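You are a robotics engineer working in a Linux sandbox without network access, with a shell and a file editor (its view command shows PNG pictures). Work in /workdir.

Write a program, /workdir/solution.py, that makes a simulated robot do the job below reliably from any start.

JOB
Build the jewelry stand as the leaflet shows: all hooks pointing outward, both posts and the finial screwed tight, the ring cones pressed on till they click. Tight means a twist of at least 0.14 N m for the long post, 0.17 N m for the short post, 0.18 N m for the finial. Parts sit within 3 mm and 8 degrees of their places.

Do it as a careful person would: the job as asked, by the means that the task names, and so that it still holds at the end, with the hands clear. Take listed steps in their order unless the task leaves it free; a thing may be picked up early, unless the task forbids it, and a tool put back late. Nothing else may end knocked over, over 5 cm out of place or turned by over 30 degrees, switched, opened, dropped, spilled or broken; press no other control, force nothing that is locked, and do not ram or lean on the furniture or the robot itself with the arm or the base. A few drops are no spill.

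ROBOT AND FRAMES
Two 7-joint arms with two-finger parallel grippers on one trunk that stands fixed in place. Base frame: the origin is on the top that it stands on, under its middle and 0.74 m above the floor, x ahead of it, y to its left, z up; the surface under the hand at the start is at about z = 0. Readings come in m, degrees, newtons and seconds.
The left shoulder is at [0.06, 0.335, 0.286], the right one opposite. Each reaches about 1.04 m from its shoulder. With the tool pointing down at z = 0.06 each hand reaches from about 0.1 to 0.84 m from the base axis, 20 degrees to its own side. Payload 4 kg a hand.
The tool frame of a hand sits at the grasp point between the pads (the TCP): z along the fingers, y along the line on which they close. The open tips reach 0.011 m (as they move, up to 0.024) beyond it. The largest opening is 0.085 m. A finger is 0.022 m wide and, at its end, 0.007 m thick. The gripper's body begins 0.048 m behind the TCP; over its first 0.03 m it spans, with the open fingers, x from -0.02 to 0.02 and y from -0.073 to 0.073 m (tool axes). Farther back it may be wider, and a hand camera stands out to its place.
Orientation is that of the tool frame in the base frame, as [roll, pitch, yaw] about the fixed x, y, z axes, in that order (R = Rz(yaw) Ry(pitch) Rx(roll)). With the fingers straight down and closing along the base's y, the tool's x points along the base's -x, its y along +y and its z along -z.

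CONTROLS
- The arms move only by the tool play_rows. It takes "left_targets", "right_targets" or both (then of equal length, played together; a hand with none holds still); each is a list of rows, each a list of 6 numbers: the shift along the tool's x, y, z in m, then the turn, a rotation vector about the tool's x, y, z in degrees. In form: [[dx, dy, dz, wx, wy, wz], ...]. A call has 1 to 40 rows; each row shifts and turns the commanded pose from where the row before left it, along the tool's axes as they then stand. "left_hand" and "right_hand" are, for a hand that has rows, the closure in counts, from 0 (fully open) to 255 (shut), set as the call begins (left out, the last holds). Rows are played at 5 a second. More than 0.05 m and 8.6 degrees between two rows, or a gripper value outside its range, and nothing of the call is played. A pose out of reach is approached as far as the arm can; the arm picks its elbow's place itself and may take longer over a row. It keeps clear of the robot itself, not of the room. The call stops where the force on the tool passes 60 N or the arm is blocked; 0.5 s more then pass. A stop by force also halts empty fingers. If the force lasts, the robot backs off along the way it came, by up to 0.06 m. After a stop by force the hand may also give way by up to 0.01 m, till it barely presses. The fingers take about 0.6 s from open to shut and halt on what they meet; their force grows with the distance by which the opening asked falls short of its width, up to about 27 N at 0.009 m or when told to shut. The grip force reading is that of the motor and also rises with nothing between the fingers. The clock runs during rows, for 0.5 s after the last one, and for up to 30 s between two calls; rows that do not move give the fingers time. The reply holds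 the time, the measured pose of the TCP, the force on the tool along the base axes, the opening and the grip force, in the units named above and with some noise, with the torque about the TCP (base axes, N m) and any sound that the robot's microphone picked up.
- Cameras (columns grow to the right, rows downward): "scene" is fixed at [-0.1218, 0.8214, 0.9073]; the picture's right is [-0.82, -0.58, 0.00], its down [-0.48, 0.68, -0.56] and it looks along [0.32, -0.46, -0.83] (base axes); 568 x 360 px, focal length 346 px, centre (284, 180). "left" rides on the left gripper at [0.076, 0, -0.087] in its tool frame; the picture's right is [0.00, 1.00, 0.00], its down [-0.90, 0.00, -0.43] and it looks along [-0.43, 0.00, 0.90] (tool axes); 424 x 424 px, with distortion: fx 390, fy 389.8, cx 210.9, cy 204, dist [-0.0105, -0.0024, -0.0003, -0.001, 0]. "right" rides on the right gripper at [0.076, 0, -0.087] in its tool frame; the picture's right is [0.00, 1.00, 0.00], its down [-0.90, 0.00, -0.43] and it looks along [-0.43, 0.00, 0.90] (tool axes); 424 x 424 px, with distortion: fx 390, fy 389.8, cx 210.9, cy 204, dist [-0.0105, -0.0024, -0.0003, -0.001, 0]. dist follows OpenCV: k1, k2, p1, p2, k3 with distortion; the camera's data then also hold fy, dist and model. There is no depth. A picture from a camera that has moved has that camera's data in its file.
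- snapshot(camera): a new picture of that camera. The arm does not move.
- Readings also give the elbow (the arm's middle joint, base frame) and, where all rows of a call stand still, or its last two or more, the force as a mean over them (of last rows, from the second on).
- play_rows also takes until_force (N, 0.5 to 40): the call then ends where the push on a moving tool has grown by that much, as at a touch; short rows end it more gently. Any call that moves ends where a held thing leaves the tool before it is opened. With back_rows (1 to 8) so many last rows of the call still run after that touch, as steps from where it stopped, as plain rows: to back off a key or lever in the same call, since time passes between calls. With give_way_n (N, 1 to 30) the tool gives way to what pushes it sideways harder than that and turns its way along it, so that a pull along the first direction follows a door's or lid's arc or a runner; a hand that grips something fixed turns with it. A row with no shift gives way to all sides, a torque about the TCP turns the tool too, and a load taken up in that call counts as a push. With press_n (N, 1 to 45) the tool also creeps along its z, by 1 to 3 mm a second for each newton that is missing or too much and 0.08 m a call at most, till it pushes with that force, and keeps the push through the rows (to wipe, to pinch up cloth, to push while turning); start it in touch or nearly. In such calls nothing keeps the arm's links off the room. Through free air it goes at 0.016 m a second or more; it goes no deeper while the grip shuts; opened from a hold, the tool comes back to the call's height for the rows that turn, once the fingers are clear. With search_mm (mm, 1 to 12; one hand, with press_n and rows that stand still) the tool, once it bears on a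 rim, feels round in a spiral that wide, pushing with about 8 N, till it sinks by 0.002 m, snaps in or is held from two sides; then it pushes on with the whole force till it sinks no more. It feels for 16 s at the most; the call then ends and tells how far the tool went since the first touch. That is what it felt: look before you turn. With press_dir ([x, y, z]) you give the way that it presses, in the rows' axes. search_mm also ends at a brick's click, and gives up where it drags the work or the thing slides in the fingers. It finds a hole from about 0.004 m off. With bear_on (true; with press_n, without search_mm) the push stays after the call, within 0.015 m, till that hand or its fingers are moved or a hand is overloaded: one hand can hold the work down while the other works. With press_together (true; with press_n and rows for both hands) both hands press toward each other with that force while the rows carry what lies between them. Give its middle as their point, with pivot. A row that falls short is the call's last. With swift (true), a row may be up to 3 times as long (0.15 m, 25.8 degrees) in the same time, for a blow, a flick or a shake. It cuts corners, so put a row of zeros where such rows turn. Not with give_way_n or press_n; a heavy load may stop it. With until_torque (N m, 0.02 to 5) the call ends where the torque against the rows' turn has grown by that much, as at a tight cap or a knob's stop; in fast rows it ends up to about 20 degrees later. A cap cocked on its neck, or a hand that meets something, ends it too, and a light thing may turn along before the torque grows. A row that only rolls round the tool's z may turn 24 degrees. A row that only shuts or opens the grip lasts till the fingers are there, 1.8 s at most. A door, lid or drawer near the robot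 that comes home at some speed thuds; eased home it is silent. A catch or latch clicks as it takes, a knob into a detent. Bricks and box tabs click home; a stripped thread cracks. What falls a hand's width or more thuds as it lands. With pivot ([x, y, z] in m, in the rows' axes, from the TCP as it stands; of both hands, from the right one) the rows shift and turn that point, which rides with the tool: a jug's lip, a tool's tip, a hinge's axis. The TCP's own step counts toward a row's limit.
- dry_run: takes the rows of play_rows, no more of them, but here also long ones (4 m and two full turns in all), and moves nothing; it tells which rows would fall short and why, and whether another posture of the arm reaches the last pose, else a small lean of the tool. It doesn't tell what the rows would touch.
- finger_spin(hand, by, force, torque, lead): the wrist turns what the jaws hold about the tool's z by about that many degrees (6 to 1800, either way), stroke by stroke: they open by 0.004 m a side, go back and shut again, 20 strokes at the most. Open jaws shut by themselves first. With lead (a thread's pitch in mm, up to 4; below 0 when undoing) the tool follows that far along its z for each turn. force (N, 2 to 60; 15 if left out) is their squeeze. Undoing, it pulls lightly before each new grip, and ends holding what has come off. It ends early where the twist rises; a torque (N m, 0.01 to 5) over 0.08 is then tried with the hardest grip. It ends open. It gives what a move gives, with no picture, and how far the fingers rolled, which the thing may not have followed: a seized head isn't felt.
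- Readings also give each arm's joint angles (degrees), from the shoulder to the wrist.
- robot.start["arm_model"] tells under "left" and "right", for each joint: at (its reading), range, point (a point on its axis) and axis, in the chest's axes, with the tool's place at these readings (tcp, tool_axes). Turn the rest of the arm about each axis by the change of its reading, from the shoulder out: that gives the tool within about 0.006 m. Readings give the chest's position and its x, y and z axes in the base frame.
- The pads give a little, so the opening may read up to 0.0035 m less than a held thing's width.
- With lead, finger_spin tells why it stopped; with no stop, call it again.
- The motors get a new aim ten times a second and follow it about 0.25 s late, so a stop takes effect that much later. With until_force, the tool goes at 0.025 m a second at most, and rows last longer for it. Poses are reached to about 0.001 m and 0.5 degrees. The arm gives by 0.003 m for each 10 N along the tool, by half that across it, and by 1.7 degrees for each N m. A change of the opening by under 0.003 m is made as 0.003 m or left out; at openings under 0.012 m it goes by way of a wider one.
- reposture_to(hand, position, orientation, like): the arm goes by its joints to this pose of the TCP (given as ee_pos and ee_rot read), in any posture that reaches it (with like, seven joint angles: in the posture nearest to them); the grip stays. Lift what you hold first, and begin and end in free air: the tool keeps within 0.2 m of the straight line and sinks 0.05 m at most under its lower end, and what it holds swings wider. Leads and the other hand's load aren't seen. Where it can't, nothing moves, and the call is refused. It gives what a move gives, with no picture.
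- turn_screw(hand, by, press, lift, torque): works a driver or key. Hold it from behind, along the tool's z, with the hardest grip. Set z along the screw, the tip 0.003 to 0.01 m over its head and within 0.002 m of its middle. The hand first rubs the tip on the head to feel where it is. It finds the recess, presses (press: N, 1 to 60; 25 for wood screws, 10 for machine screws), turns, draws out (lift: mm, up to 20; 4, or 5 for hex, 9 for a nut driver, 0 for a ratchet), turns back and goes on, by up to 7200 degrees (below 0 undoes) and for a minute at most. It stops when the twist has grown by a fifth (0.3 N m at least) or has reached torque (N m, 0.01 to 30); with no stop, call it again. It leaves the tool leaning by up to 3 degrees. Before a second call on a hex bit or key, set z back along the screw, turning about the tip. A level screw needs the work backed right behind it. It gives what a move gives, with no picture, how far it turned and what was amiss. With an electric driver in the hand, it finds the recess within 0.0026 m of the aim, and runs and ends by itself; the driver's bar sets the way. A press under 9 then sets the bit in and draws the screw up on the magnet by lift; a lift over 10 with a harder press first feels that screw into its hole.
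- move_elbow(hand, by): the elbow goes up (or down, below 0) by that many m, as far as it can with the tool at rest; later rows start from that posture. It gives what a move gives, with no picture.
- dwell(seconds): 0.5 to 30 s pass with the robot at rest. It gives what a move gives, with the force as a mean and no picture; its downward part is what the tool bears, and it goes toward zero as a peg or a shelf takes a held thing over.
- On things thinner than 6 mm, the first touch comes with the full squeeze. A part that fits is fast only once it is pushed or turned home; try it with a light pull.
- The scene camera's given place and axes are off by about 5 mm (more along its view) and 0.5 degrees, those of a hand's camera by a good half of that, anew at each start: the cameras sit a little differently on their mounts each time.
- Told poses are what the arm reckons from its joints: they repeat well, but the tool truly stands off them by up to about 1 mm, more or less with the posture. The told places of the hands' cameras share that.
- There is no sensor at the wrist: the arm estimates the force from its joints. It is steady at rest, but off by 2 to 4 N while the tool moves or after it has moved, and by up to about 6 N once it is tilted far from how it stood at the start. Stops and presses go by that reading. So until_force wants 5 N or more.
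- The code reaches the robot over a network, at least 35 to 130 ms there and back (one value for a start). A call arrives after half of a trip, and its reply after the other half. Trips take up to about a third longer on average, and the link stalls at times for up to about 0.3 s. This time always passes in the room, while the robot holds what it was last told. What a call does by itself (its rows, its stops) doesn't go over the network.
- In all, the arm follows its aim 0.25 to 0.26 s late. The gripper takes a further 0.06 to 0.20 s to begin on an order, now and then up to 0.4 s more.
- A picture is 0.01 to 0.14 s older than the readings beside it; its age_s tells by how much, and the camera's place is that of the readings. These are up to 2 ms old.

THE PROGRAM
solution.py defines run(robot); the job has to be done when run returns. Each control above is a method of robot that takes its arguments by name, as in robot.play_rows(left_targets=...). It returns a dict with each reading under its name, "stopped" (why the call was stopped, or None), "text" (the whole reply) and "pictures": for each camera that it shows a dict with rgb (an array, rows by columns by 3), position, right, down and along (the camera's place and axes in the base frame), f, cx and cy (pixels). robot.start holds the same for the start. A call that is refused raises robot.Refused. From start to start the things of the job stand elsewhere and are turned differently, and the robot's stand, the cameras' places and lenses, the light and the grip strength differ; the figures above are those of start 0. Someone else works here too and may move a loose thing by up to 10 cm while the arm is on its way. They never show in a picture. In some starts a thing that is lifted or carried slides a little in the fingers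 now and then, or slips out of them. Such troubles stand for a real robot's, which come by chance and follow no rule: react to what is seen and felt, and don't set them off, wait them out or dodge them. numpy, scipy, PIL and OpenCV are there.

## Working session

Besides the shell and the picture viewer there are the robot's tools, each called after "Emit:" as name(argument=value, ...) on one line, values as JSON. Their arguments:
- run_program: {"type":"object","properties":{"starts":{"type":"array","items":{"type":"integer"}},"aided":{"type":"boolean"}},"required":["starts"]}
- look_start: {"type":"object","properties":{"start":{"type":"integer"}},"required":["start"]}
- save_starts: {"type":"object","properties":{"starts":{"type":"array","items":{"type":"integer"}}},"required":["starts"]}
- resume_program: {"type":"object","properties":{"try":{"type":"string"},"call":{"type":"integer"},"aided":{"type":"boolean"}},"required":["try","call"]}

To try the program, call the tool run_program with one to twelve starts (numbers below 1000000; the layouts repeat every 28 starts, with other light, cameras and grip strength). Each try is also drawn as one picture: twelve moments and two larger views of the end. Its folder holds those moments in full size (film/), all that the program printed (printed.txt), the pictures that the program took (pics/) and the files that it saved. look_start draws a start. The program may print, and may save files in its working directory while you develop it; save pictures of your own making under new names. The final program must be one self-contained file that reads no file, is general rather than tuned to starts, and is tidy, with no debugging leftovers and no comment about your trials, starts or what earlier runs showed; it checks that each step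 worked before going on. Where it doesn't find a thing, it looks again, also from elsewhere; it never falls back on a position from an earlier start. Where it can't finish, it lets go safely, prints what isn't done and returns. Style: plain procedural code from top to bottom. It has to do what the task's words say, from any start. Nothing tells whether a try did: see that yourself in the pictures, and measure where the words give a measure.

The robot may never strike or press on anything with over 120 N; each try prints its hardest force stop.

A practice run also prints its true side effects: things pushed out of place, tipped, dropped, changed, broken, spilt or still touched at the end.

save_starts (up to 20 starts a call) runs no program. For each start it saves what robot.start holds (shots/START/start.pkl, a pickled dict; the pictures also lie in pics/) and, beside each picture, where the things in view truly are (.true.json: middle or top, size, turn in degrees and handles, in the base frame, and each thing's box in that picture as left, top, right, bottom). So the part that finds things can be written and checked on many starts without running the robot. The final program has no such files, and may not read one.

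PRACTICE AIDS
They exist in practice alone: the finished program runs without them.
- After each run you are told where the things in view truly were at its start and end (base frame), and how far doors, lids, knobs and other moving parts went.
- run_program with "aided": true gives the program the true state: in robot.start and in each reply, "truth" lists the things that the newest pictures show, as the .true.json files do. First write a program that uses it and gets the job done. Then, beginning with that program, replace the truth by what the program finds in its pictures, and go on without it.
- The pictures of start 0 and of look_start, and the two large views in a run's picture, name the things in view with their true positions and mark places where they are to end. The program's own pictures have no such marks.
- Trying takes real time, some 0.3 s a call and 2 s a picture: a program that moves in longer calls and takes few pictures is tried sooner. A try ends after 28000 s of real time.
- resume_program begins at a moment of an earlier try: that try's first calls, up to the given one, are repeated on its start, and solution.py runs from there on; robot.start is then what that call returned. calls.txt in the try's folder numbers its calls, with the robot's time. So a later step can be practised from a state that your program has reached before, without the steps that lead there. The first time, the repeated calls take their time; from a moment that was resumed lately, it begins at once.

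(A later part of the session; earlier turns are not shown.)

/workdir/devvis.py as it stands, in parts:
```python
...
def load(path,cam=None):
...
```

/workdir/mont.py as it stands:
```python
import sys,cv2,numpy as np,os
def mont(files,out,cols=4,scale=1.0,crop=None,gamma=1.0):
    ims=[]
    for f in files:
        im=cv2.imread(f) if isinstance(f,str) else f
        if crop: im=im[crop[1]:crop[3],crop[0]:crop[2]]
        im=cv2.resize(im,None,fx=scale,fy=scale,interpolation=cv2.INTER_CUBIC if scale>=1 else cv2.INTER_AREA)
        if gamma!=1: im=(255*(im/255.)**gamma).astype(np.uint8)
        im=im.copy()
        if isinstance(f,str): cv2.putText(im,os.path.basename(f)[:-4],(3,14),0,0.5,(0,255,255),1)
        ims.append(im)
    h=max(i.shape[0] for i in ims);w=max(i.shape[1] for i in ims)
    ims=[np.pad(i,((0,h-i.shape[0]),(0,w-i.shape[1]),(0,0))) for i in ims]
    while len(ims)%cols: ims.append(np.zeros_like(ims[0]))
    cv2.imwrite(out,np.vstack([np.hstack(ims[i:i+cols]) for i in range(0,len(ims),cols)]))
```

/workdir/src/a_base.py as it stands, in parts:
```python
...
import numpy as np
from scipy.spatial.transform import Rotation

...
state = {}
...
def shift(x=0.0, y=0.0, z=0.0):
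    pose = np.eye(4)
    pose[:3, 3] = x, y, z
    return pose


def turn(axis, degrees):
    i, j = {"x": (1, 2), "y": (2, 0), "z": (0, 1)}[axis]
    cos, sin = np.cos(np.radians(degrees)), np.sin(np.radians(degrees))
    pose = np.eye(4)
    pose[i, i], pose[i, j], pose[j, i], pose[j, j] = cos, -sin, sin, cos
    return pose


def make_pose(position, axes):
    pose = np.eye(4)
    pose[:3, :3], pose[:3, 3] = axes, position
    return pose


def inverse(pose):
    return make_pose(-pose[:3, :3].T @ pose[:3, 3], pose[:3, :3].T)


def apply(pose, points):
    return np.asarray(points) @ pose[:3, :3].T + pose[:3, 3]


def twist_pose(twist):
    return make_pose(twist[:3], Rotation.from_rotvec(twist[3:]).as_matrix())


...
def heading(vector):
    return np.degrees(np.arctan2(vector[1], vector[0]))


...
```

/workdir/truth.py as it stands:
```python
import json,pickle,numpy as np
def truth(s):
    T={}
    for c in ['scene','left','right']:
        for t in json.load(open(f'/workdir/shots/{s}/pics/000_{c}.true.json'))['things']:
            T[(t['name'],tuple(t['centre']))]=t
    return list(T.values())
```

View /workdir/tmp/a.png

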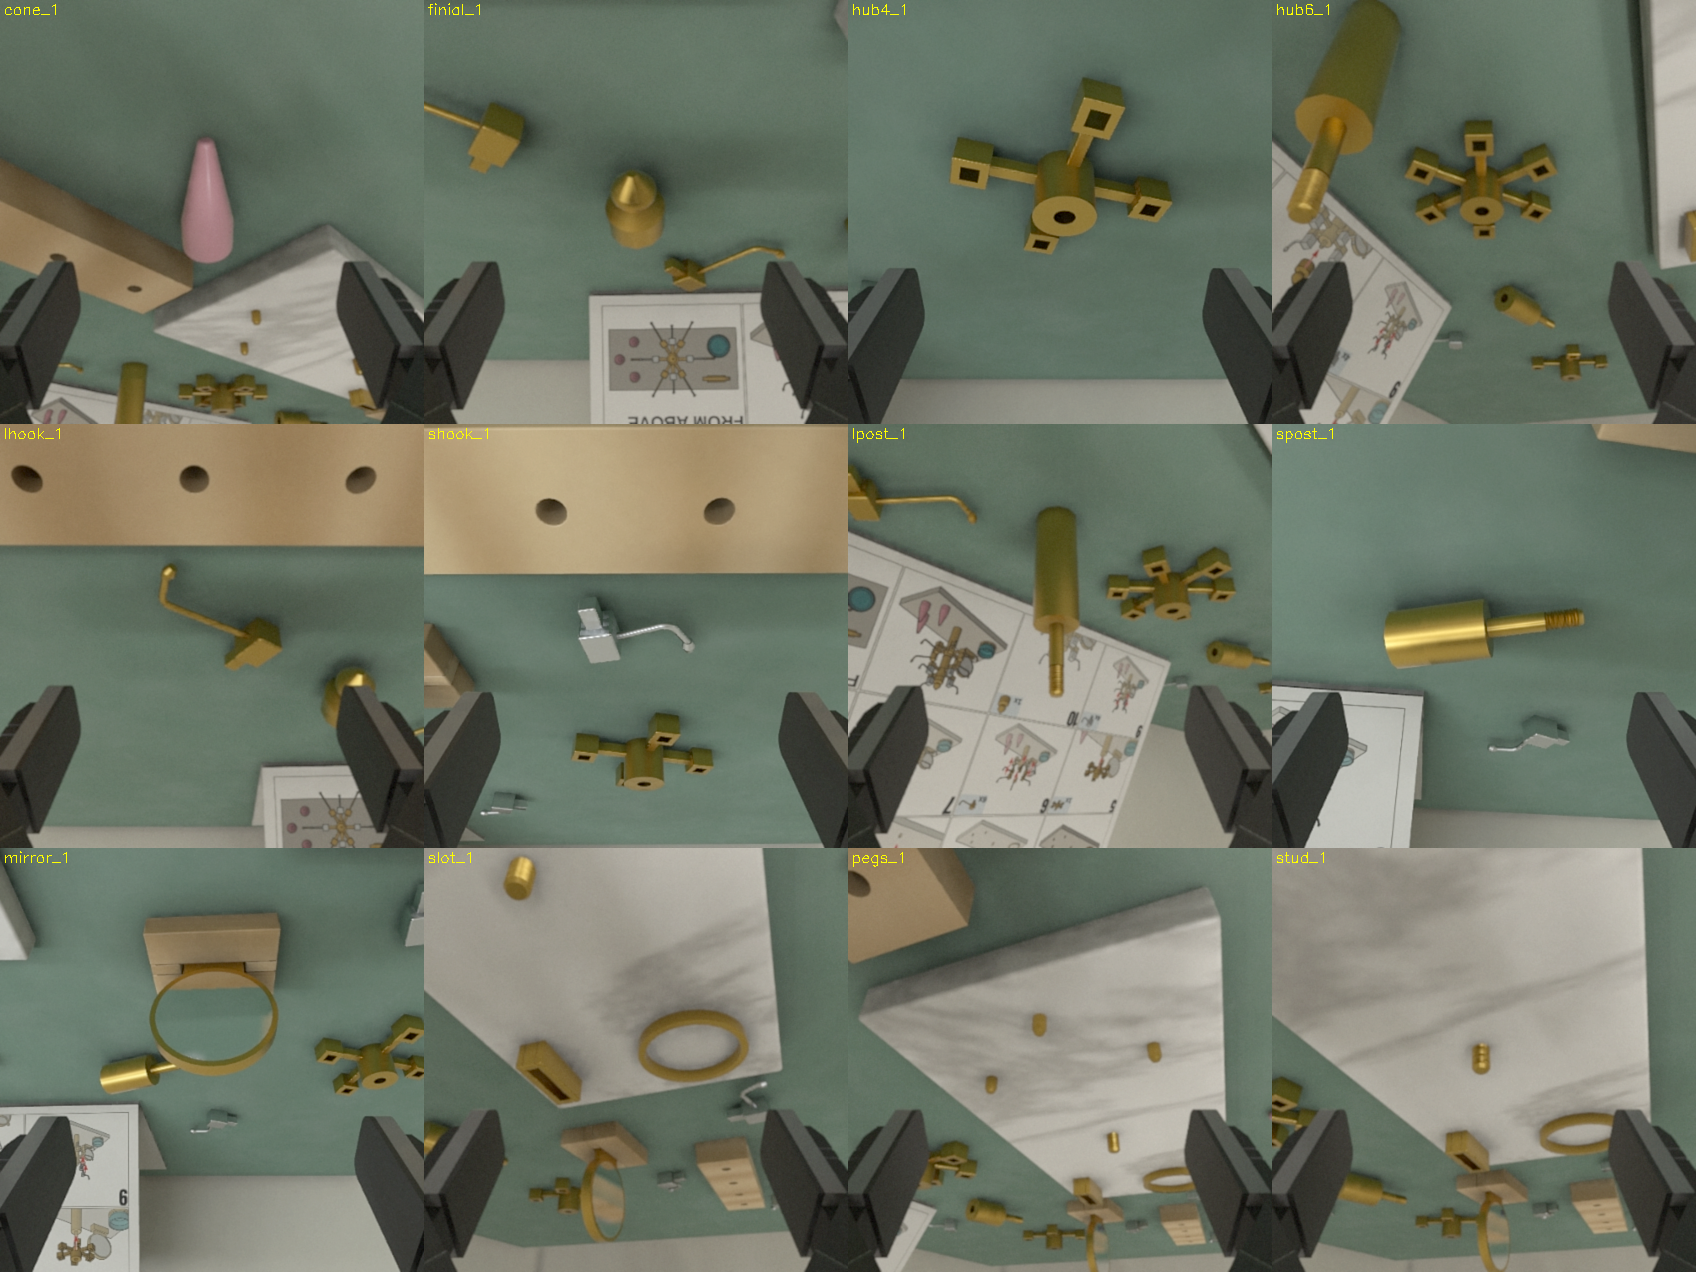

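View /workdir/tmp/b.png

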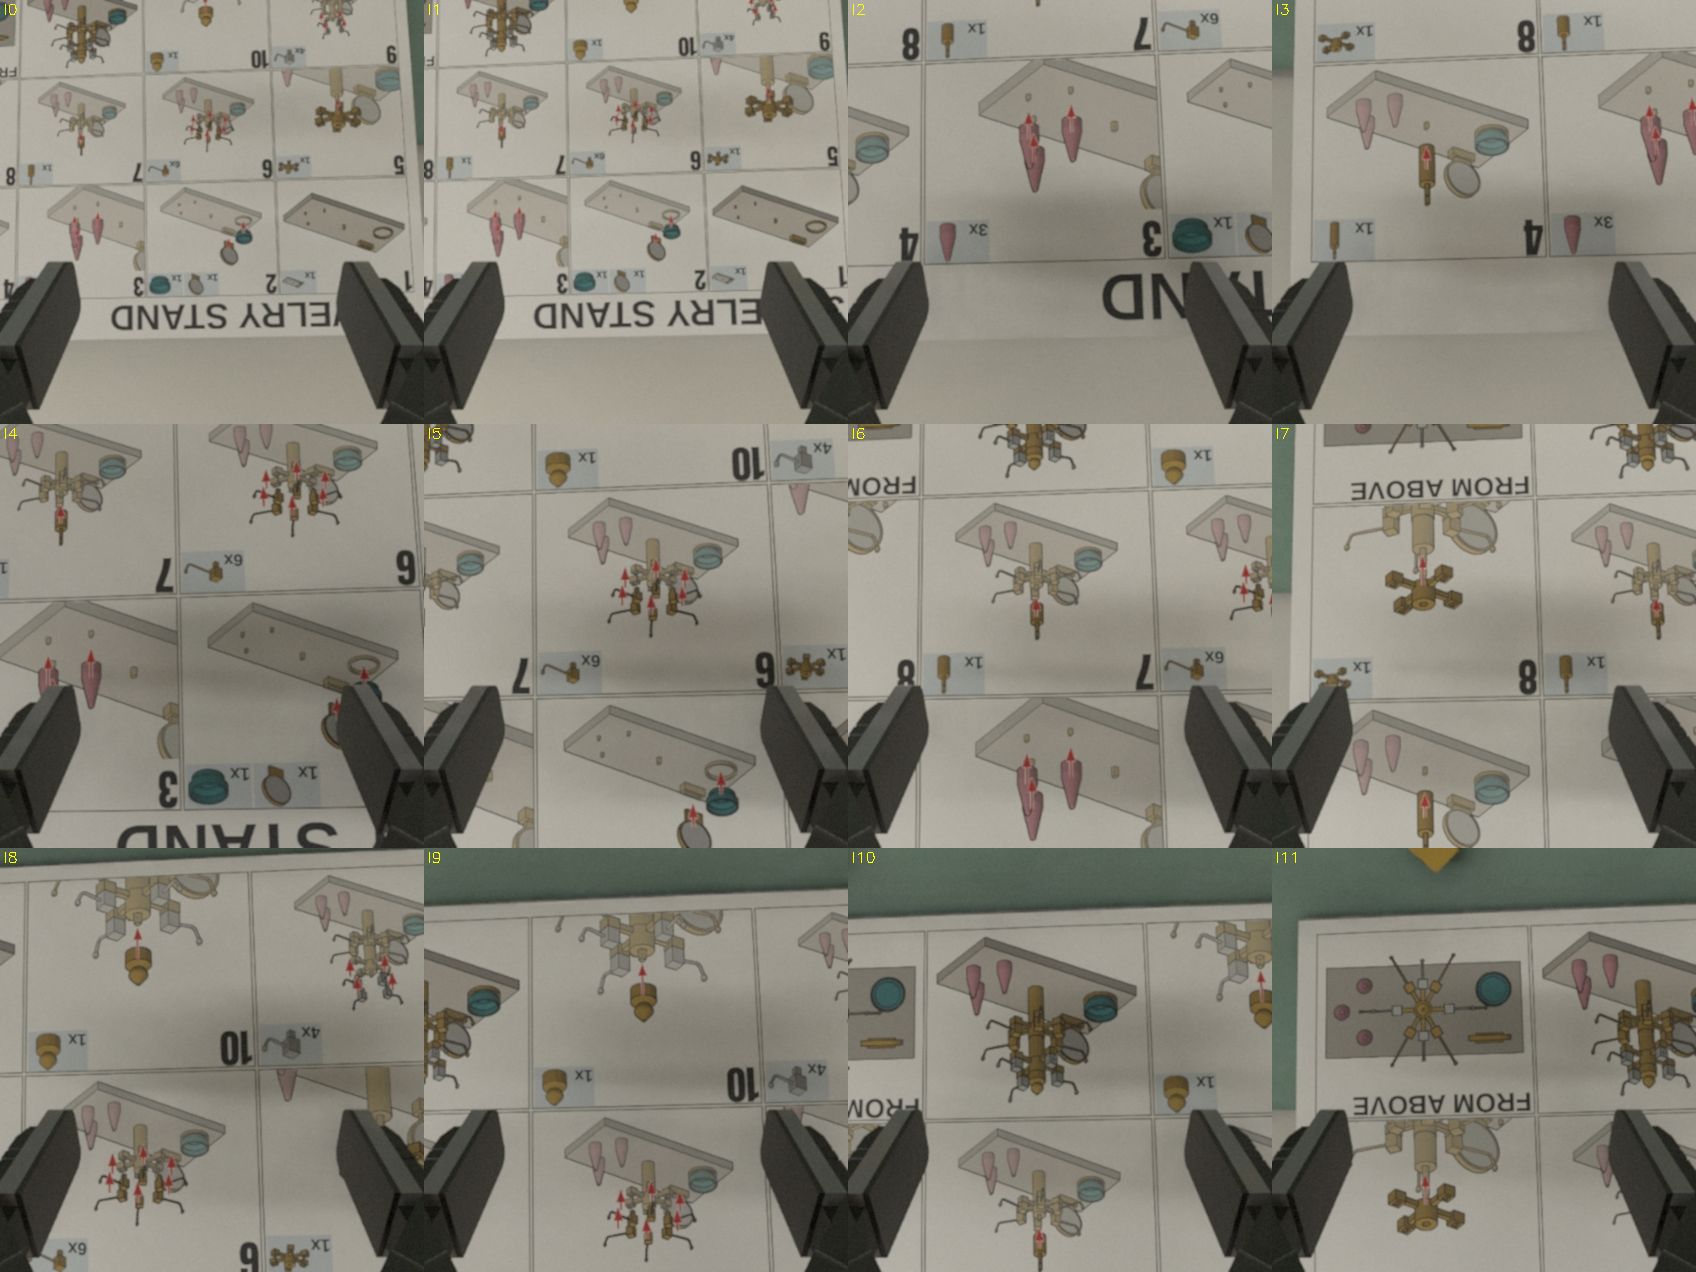

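```bash
cd /workdir && python -c "
from mont import mont
import cv2
ims=[]
for s in range(28):
    im=cv2.imread(f'shots/{s}/pics/000_scene.png');cv2.putText(im,str(s),(5,30),0,1,(0,255,255),2);ims.append(im)
mont(ims,'tmp/a.png',5,0.68,gamma=0.7)
"
```

```text
(no output)
```

View /workdir/tmp/a.png

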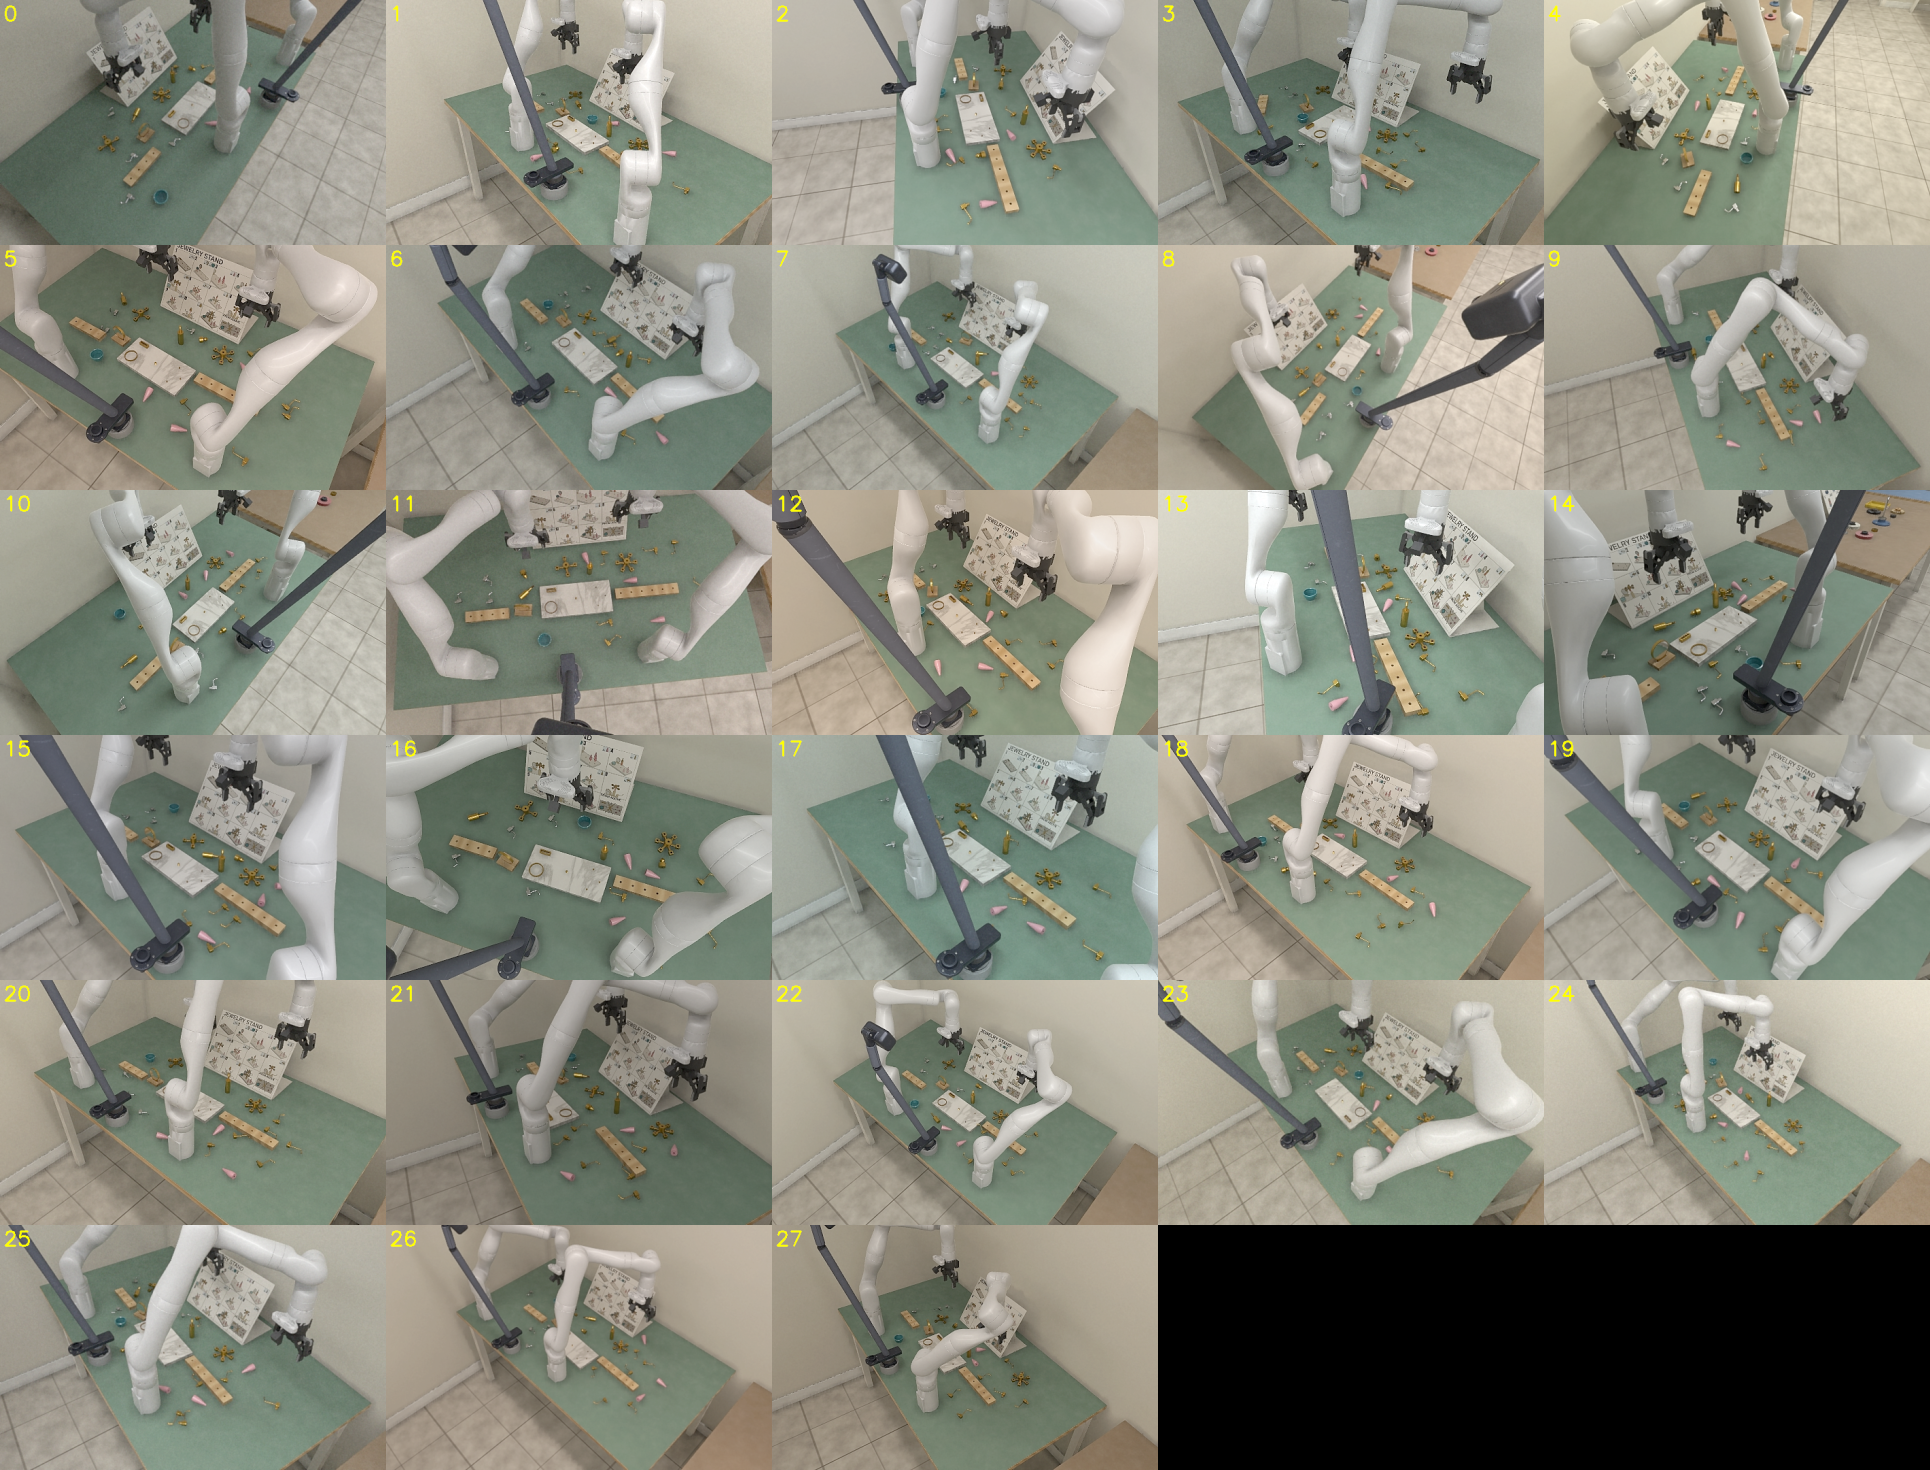

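```bash
cd /workdir && sed -i 's/^from scipy.spatial.transform import Rotation/from scipy.spatial import ConvexHull, cKDTree\nfrom scipy.spatial.transform import Rotation/' src/a_base.py && cat > src/b_shapes.py <<'EOF'


# ---------------------------------------------------------------- shapes, as lists of convex solids given in millimetres

def block(x0, x1, y0, y1, z0, z1):
    return np.array([[x, y, z] for x in (x0, x1) for y in (y0, y1) for z in (z0, z1)]) / 1000


def lathe(*profile, at=(0, 0), sides=20):
    """A round solid from pairs of height and radius."""
    angles = np.arange(sides) * 2 * np.pi / sides
    return np.array([[at[0] + r * np.cos(a), at[1] + r * np.sin(a), z] for z, r in profile for a in angles]) / 1000


def wire(start, end, radius):
    run, rise = end[0] - start[0], end[1] - start[1]
    along = shift(start[0] / 1000, 0, start[1] / 1000) @ turn("y", heading([rise, run]))
    return apply(along, lathe((0, radius), (np.hypot(run, rise), radius), sides=8))


def hook(bend):
    knob = lathe((20.2, 1), (21.5, 2.3), (23.9, 2.3), (25.2, 1), at=(bend + 6.45, 0), sides=8)
    return [block(-7, 7, -7, 7, 0, 18), block(-3.4, 3.4, -3.4, 3.4, -11.5, 0),
            wire((7, 9.6), (bend, 6.7), 1.3), wire((bend, 6.7), (bend + 6.45, 22.7), 1.3), knob]


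def hub(ways):
    arm = [block(12, 33, -2.8, 2.8, 2.5, 8.7), block(32.65, 47.35, -7.35, 7.35, 0, 13)]
    return [lathe((0, 13), (26, 13))] + [apply(turn("z", 360 * i / ways), solid) for i in range(ways) for solid in arm]


def post(length):
    return [lathe((0, 12.2), (length, 12.2)), lathe((length, 3.75), (length + 38, 3.75), sides=12)]


def mirror():
    rim = [np.vstack([apply(turn("y", a), block(29.5, 32, -4, 4, 0, 0)) for a in (angle, angle + 15)]) + [0, 0, 0.05]
           for angle in range(0, 360, 15)]
    return rim + [block(-17, 17, -3, 3, 14, 20)]


SLAB_TOP = 0.018
PEGS = [(125, 0), (90, 40), (90, -40)]
RING, SLOT = (-108, -28), (-100, 46)
SHAPE = {
    "slab": [block(-150, 150, -70, 70, 0, 17.5)],
    "mirror": mirror(),
    "dish": [lathe((0, 21.6), (8, 24.4), (26, 27.3), sides=32)],
    "cone": [lathe((0, 12), (15.5, 12), (54, 3.8), (57.6, 2.5))],
    "long post": post(70),
    "short post": post(40),
    "finial": [lathe((0, 13.3), (16, 13.3)), lathe((16, 9.9), (19.8, 6)), lathe((19.8, 6), (25.8, 9.9), (30.2, 8.3), (38.3, 1.7))],
    "six-way hub": hub(6),
    "four-way hub": hub(4),
    "long hook": hook(50),
    "short hook": hook(30),
}
FITTINGS = [lathe((18, 3.7), (30, 3.7)), lathe((18, 27), (24, 27), at=RING, sides=32),
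            block(SLOT[0] - 20.5, SLOT[0] + 20.5, SLOT[1] - 7, SLOT[1] + 7, 18, 32),
            *[lathe((18, 2.75), (25, 2.75), at=peg, sides=12) for peg in PEGS]]
COUNT = dict.fromkeys(SHAPE, 1) | {"cone": 3, "long hook": 6, "short hook": 4}
COLOUR = dict.fromkeys(SHAPE, "brass") | {"slab": "marble", "dish": "teal", "cone": "pink", "short hook": "silver"}
ROUND = ("dish", "cone", "long post", "short post", "finial")
PERIOD = dict.fromkeys(SHAPE, 360) | {"slab": 180, "mirror": 180, "six-way hub": 60, "four-way hub": 90}


def resting(kind, attitude=np.eye(4)):
    """The pose in which a part with this attitude lies on the table, with its main body over the origin."""
    solids = [apply(attitude, solid) for solid in SHAPE[kind]]
    middle = np.vstack(solids).mean(0) if kind == "mirror" else solids[0].mean(0)
    return shift(-middle[0], -middle[1], -min(0 if kind == "mirror" else 1, np.vstack(solids)[:, 2].min())) @ attitude


RESTS = {kind: [resting(kind)] for kind in SHAPE}
for name, tilt in (("cone", 101), ("long post", 90), ("short post", 90), ("finial", 90)):
    RESTS[name].append(resting(name, turn("y", tilt)))
for name, tilt in (("long hook", 20), ("short hook", 32)):
    RESTS[name] = [resting(name, attitude) for attitude in (turn("x", 90), turn("x", -90), turn("y", tilt))]


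def placed(solids, pose):
    return [apply(pose, solid) for solid in solids]


def skin(solids, spacing):
    """Points all over the surface of some solids."""
    points = []
    for solid in solids:
        for a, b, c in solid[ConvexHull(solid, qhull_options="QJ").simplices]:
            steps = np.linspace(0, 1, int(max(np.linalg.norm([b - a, c - a, c - b], axis=1)) / spacing) + 2)
            u, v = np.meshgrid(steps, steps)
            inside = u + v < 1.0001
            points.append(a + np.outer(u[inside], b - a) + np.outer(v[inside], c - a))
    points = np.vstack(points)
    return points[np.unique(np.round(points / spacing), axis=0, return_index=True)[1]]


SKIN = {kind: skin(SHAPE[kind], 0.003) for kind in SHAPE if kind != "slab"}
SKIN["slab"] = np.vstack([skin(SHAPE["slab"], 0.008), skin(FITTINGS, 0.004)])


def tip_reach(width):
    """How far the finger tips reach beyond the TCP at an opening."""
    return np.sqrt(0.0575 ** 2 - (width / 2 - 0.0056) ** 2) - 0.0337


def pads(width):
    half, tip = 500 * width + 0.1, 1000 * tip_reach(width)
    edge = [(5.75 + 5.3 * np.cos(a), tip - 5.3 + 5.3 * np.sin(a)) for a in np.radians([0, 22, 45, 68, 90])] + [(11.05, tip - 37)]
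    return [np.array([[sx * x, sy * y, z] for x, z in edge for sx in (1, -1) for y in (half, half + 6.45)]) / 1000 for sy in (1, -1)]


def finger_links(width):
    half, tip = 500 * width, 1000 * tip_reach(width)
    return [solid * [1, side, 1] for side in (1, -1)
            for solid in (block(-8, 8, half + 5, half + 13, tip - 40, tip - 7), block(-14, 14, half + 2, half + 29, tip - 70, tip - 38))]


HAND_BODY = [block(-20, 20, -74, 74, -105, -48), block(-38, 38, -38, 38, -140, -85), block(20, 100, -18, 18, -125, -86),
             block(-57, -20, -25, 25, -128, -86), block(-46, 81, -46, 46, -178, -136), block(-46, 46, -46, 46, -350, -178)]
EOF
cat > src/c_pictures.py <<'EOF'


# ---------------------------------------------------------------- pictures

def ramp(values, low, high):
    return np.clip((values - low) / (high - low), 0, 1).astype(np.float32)


def disc(radius):
    return cv2.getStructuringElement(cv2.MORPH_ELLIPSE, (2 * int(radius) + 1,) * 2)


def table_tint(camera, tint, light):
    """The table's tint and brightness in this camera: those of the greenest large area seen lately."""
    smooth = cv2.blur(tint, (9, 9))
    green = -smooth.sum(2) / 2
    level = np.percentile(green[(light > 25) & (np.abs(smooth[..., 0] - smooth[..., 1]) < 0.2)], 92)
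    chosen = (np.abs(green - level) < 0.04) & (np.abs(smooth[..., 0] - smooth[..., 1]) < 0.2)
    if (level > 0.11 and chosen.mean() > 0.15) or camera not in state["table tint"]:
        middle = np.median(smooth[chosen], 0) if level > 0.11 else np.array([-0.2, -0.17])
        chosen = np.linalg.norm(smooth - middle, axis=2) < 0.06
        state["table tint"][camera] = (np.median(smooth[chosen], 0), np.median(light[chosen])) if chosen.any() else (middle, 100)
    return state["table tint"][camera]


def make_view(camera, picture, width=None):
    """A straightened picture with its camera and, for each colour of the job, every pixel's share of it."""
    lens = np.array([[picture["f"], 0, picture["cx"]], [0, picture.get("fy", picture["f"]), picture["cy"]], [0, 0, 1]])
    rgb = cv2.undistort(np.array(picture["rgb"], np.uint8), lens, np.array(picture.get("dist", np.zeros(5)))).astype(np.float32)
    axes = Rotation.from_matrix(np.array([picture["right"], picture["down"], picture["along"]]).T).as_matrix()
    soft = cv2.GaussianBlur(rgb, (0, 0), 0.7) + 3
    tint = np.log(soft[..., [0, 2]] / soft[..., 1:2])
    middle, level = table_tint(camera, tint, soft[..., 1])
    red, blue, light = tint[..., 0] - middle[0], tint[..., 1] - middle[1], soft[..., 1] / level
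    grey = ramp(red, 0.04, 0.14) * ramp(blue, -0.16, -0.04) * ramp(red, 0.42, 0.32)
    contrast = np.log(soft[..., 1] / cv2.medianBlur(soft[..., 1].clip(0, 255).astype(np.uint8), 61).clip(1))
    view = {"camera": camera, "rgb": rgb, "lens": lens, "told": make_pose(picture["position"], axes), "width": width,
            "table": ramp(np.hypot(red, blue), 0.14, 0.07),
            "brass": ramp(blue, -0.1, -0.4) * ramp(-blue - 0.8 * red, -0.06, 0.08),
            "wood": ramp(red, 0.15, 0.3) * ramp(blue, 0.0, -0.08) * ramp(-blue - 0.8 * red, 0.08, -0.04),
            "pink": ramp(red, 0.12, 0.38) * ramp(blue, -0.05, 0.05),
            "teal": ramp(red, -0.06, -0.22),
            "marble": grey,
            "silver": np.maximum(grey, ramp(contrast, 0.12, 0.3) * ramp(blue, -0.16, -0.04) * ramp(red, 0.42, 0.32)),
            "finger": ramp(red, 0.04, 0.16) * ramp(blue, -0.3, -0.1) * ramp(light, 1.7, 1.3)}
    aim_view(view)
    return view


def aim_view(view):
    """Sets a view's camera from the calibration and marks the pixels that the fingers leave free."""
    camera = view["camera"]
    view["eye"] = view["told"] @ state["mount error"].get(camera, np.eye(4))
    view["free"] = np.ones(view["rgb"].shape[:2], np.uint8)
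    if view["width"] is not None:
        view["tool"] = view["told"] @ inverse(state["mount"][camera])
        fingers = silhouette(view, placed(pads(view["width"]) + finger_links(view["width"]), view["tool"]))
        view["free"] = 1 - cv2.dilate(fingers, disc(3 if camera in state["mount error"] else 20))


def project(view, points):
    local = (points - view["eye"][:3, 3]) @ view["eye"][:3, :3]
    return local[:, :2] / np.maximum(local[:, 2:], 0.01) * np.diag(view["lens"])[:2] + view["lens"][:2, 2]


def back_project(view, pixels, height):
    """Where the rays through some pixels meet a level plane."""
    pixels = np.atleast_2d(pixels)
    rays = np.c_[(pixels - view["lens"][:2, 2]) / np.diag(view["lens"])[:2], np.ones(len(pixels))] @ view["eye"][:3, :3].T
    return view["eye"][:3, 3] + rays * (height - view["eye"][2, 3]) / np.minimum(rays[:, 2:], -0.01)


def paint(outlines, size):
    mask = np.zeros(size, np.uint8)
    for outline in outlines:
        cv2.fillConvexPoly(mask, cv2.convexHull(np.round(outline.clip(-9000, 9000) * 16).astype(np.int32)), 1, shift=4)
    return mask


def silhouette(view, solids):
    return paint([project(view, solid) for solid in solids], view["free"].shape)


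def pick_pixels(image, pixels):
    """The values of an image at whole pixels, and zero outside it."""
    column, row = np.round(pixels).astype(int).T
    inside = (column >= 0) & (column < image.shape[1]) & (row >= 0) & (row < image.shape[0])
    return np.where(inside, image[row.clip(0, image.shape[0] - 1), column.clip(0, image.shape[1] - 1)], 0)


def sample(image, pixels):
    return cv2.remap(image, pixels.astype(np.float32), None, cv2.INTER_LINEAR, borderMode=cv2.BORDER_REPLICATE)


def contour(view, solids, free):
    """Points along the outline that some solids show in a view, with their pixels, outward normals and the share in sight."""
    flats, points, normals = [project(view, solid) for solid in solids], [], []
    for solid, flat in zip(solids, flats):
        first = cv2.convexHull(flat.astype(np.float32), returnPoints=False).ravel()
        second = np.roll(first, -1)
        sides = flat[second] - flat[first]
        lengths = np.linalg.norm(sides, axis=1) + 1e-9
        ends = np.r_[0, np.cumsum(lengths)]
        along = np.linspace(0, ends[-1], int(np.clip(ends[-1] / 2, 4, 400)) + 2)[1:-1]
        side = np.searchsorted(ends, along) - 1
        part = ((along - ends[side]) / lengths[side])[:, None]
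        points.append(solid[first[side]] * (1 - part) + solid[second[side]] * part)
        normals.append(sides[side, ::-1] * [1, -1] / lengths[side, None])
    points, normals = np.vstack(points), np.vstack(normals)
    pixels = project(view, points)
    covered = paint([2 * flat + 0.5 for flat in flats], 2 * np.array(free.shape))
    outer = sum(pick_pixels(covered, 2 * (pixels + step * normals) + 0.5) for step in (1.2, 3)) == 0
    seen = outer & (pick_pixels(free, pixels + 3 * normals) > 0) & (pick_pixels(free, pixels - 2 * normals) > 0)
    return points[seen], pixels[seen], normals[seen], seen.sum() / max(1, outer.sum())


def find_edges(view, colour, pixels, normals, reach):
    """How far along each normal the colour ends, and whether it does end there."""
    steps = np.arange(-reach - 3, reach + 3.01, 0.5)
    shares = sample(view[colour], pixels[:, None] + steps[:, None] * normals[:, None])
    sums = np.cumsum(np.c_[np.zeros(len(shares)), shares], 1)
    at = np.arange(6, len(steps) - 6)
    drop = (sums[:, at] - sums[:, at - 4] - sums[:, at + 5] + sums[:, at + 1]) / 4
    best = np.argmax(drop * (1 - 0.3 * (steps[at] / reach) ** 2), 1)
    rough, fine = steps[at][best], np.arange(-2.5, 2.51, 0.5)
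    colours = sample(view["rgb"], pixels[:, None] + (rough[:, None] + fine)[..., None] * normals[:, None])
    change = colours[:, :3].mean(1) - colours[:, -3:].mean(1)
    slopes = np.maximum(np.einsum("nsc,nc->ns", colours[:, :-2] - colours[:, 2:], change), 0) ** 2 + 1e-9
    return rough + (slopes * fine[1:-1]).sum(1) / slopes.sum(1), drop.max(1) > 0.22


def fit(sights, pose, play, frame=None, reaches=(8, 5, 3, 2)):
    """Moves a pose until the outlines of its solids lie on the edges in the pictures.

    A sight is a view, a colour, solids and a mask of the usable pixels. The play tells how far the pose may be off, in
    millimetres along and degrees about the axes of the frame (by default level axes at the pose).
    Returns the pose, the share of the outline in sight that matches, and the share that is in sight."""
    frame = shift(*pose[:3, 3]) if frame is None else frame
    play = np.r_[np.array(play[:3]) / 1000, np.radians(play[3:])]
    local, twist = inverse(frame) @ pose, np.zeros(6)
    for reach in (*reaches, 0):
        pose = frame @ twist_pose(twist) @ local
        centre = frame[:3, 3] + frame[:3, :3] @ twist[:3]
        slopes, misses, total, shown = [np.zeros((0, 6))], [np.zeros(0)], 0, []
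        for view, colour, solids, free in sights:
            points, pixels, normals, share = contour(view, placed(solids, pose), free)
            total += len(points)
            shown.append(share)
            if len(points):
                miss, found = find_edges(view, colour, pixels, normals, reach or 2)
                points, pixels, normals = points[found], pixels[found], normals[found]
                pull = np.array([((project(view, points + 1e-5 * axis) - pixels) * normals).sum(1) for axis in np.eye(3)]).T / 1e-5
                slopes.append(np.c_[pull @ frame[:3, :3], np.cross(points - centre, pull) @ frame[:3, :3]] * play)
                misses.append(miss[found])
        slopes, misses, step = np.vstack(slopes), np.concatenate(misses), np.zeros(6)
        if not reach:
            return pose, (np.abs(misses) < 1.3).sum() / max(total, 8), max(shown)
        for _ in range(4):
            weights = 1 / (1 + ((misses - slopes @ step) / max(0.5, reach / 4)) ** 2)
            step = np.linalg.solve(slopes.T @ (slopes * weights[:, None]) + 2 * np.eye(6), slopes.T @ (weights * misses) - 2 * twist / play)
        twist = twist + step * play
EOF
cat > dv.py <<'EOF'
import pickle,glob,time,sys,json,os
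for f in sorted(glob.glob('/workdir/src/[a-z]_*.py')): exec(compile(open(f).read(),f,'exec'))
from mont import mont
from truth import truth
np.set_printoptions(precision=4,suppress=True,linewidth=170)
def rpose(g,h): return make_pose(g[h+'_ee_pos'],Rotation.from_euler('xyz',g[h+'_ee_rot'],degrees=True).as_matrix())
def fresh():
    state.clear();state.update({'table tint':{},'mount':{},'mount error':{}})
def told(p): return make_pose(p['position'],Rotation.from_matrix(np.array([p['right'],p['down'],p['along']]).T).as_matrix())
def old(path):
    r=pickle.load(open(path,'rb'));h=list(r['pictures'])[0];p=r['pictures'][h];g=r['reading']
    state['mount'].setdefault(h,inverse(rpose(g,h))@told(p))
    v=make_view(h,p,g[h+'_gripper_width']);v['truth']=r.get('truth');return v
def bgr(v,z=1,g=.7): return cv2.resize((255*(v['rgb'][...,::-1]/255)**g).astype(np.uint8),None,fx=z,fy=z,interpolation=cv2.INTER_CUBIC)
def draw(im,v,solids,z=1,col=(0,0,255),free=None):
    for p in ((contour(v,solids,v['free'] if free is None else free)[1]+.5)*z-.5).round().astype(int): cv2.circle(im,tuple(map(int,p)),0,col,1)
def classes(v):
    im=np.zeros(v['rgb'].shape,np.float32)
    for k,c in dict(table=(0,70,0),brass=(0,200,255),wood=(30,70,150),pink=(255,0,255),teal=(255,200,0),silver=(200,200,200)).items(): im+=v[k][...,None]*c
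    return (im*(0.4+0.6*v['free'][...,None])).clip(0,255).astype(np.uint8)
fresh()
EOF
cat > t1.py <<'EOF'
t0=__import__('time').time()
exec(open('dv.py').read())
print(time.time()-t0,{k:len(v) for k,v in SKIN.items()})
ims=[]
for s in (0,5,12,13,14,17,21,26):
    fresh();r=pickle.load(open(f'shots/{s}/start.pkl','rb'))
    for c in ('scene','left','right'):
        if c!='scene':state['mount'][c]=inverse(rpose(r,c))@told(r['pictures'][c])
        v=make_view(c,r['pictures'][c],None if c=='scene' else 0.0853)
        print(s,c,state['table tint'][c])
        ims+=[cv2.resize(bgr(v),(320,250)),cv2.resize(classes(v),(320,250))]
mont(ims,'tmp/a.png',6)
EOF
python t1.py
```

```text
0.4986393451690674 {'mirror': 421, 'dish': 992, 'cone': 506, 'long post': 947, 'short post': 627, 'finial': 432, 'six-way hub': 1416, 'four-way hub': 1058, 'long hook': 211, 'short hook': 198, 'slab': 2249}
0 scene (array([-0.2191, -0.1698], dtype=float32), np.float32(78.51689))
0 left (array([-0.2325, -0.1624], dtype=float32), np.float32(94.941895))
0 right (array([-0.2068, -0.1925], dtype=float32), np.float32(80.71799))
5 scene (array([-0.1301, -0.2208], dtype=float32), np.float32(94.423386))
5 left (array([-0.1697, -0.2087], dtype=float32), np.float32(87.6432))
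5 right (array([-0.1554, -0.2104], dtype=float32), np.float32(101.87505))
12 scene (array([-0.1204, -0.2543], dtype=float32), np.float32(111.341835))
12 left (array([-0.1619, -0.2365], dtype=float32), np.float32(109.901726))
12 right (array([-0.143, -0.255], dtype=float32), np.float32(113.107254))
13 scene (array([-0.2244, -0.1684], dtype=float32), np.float32(126.22784))
13 left (array([-0.1478, -0.221 ], dtype=float32), np.float32(120.94953))
13 right (array([-0.187 , -0.1904], dtype=float32), np.float32(119.55858))
14 scene (array([-0.2208, -0.1691], dtype=float32), np.float32(85.2437))
14 left (array([-0.1689, -0.2048], dtype=float32), np.float32(80.413315))
14 right (array([-0.1311, -0.2243], dtype=float32), np.float32(106.96439))
17 scene (array([-0.3017, -0.1524], dtype=float32), np.float32(110.58807))
17 left (array([-0.188 , -0.2052], dtype=float32), np.float32(100.44649))
17 right (array([-0.2005, -0.1926], dtype=float32), np.float32(111.43425))
21 scene (array([-0.188 , -0.2015], dtype=float32), np.float32(76.37356))
21 left (array([-0.1569, -0.2268], dtype=float32), np.float32(89.303246))
21 right (array([-0.1786, -0.1757], dtype=float32), np.float32(87.06657))
26 scene (array([-0.1448, -0.2088], dtype=float32), np.float32(101.15479))
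26 left (array([-0.1707, -0.2085], dtype=float32), np.float32(85.10962))
26 right (array([-0.1228, -0.239 ], dtype=float32), np.float32(83.129))
```

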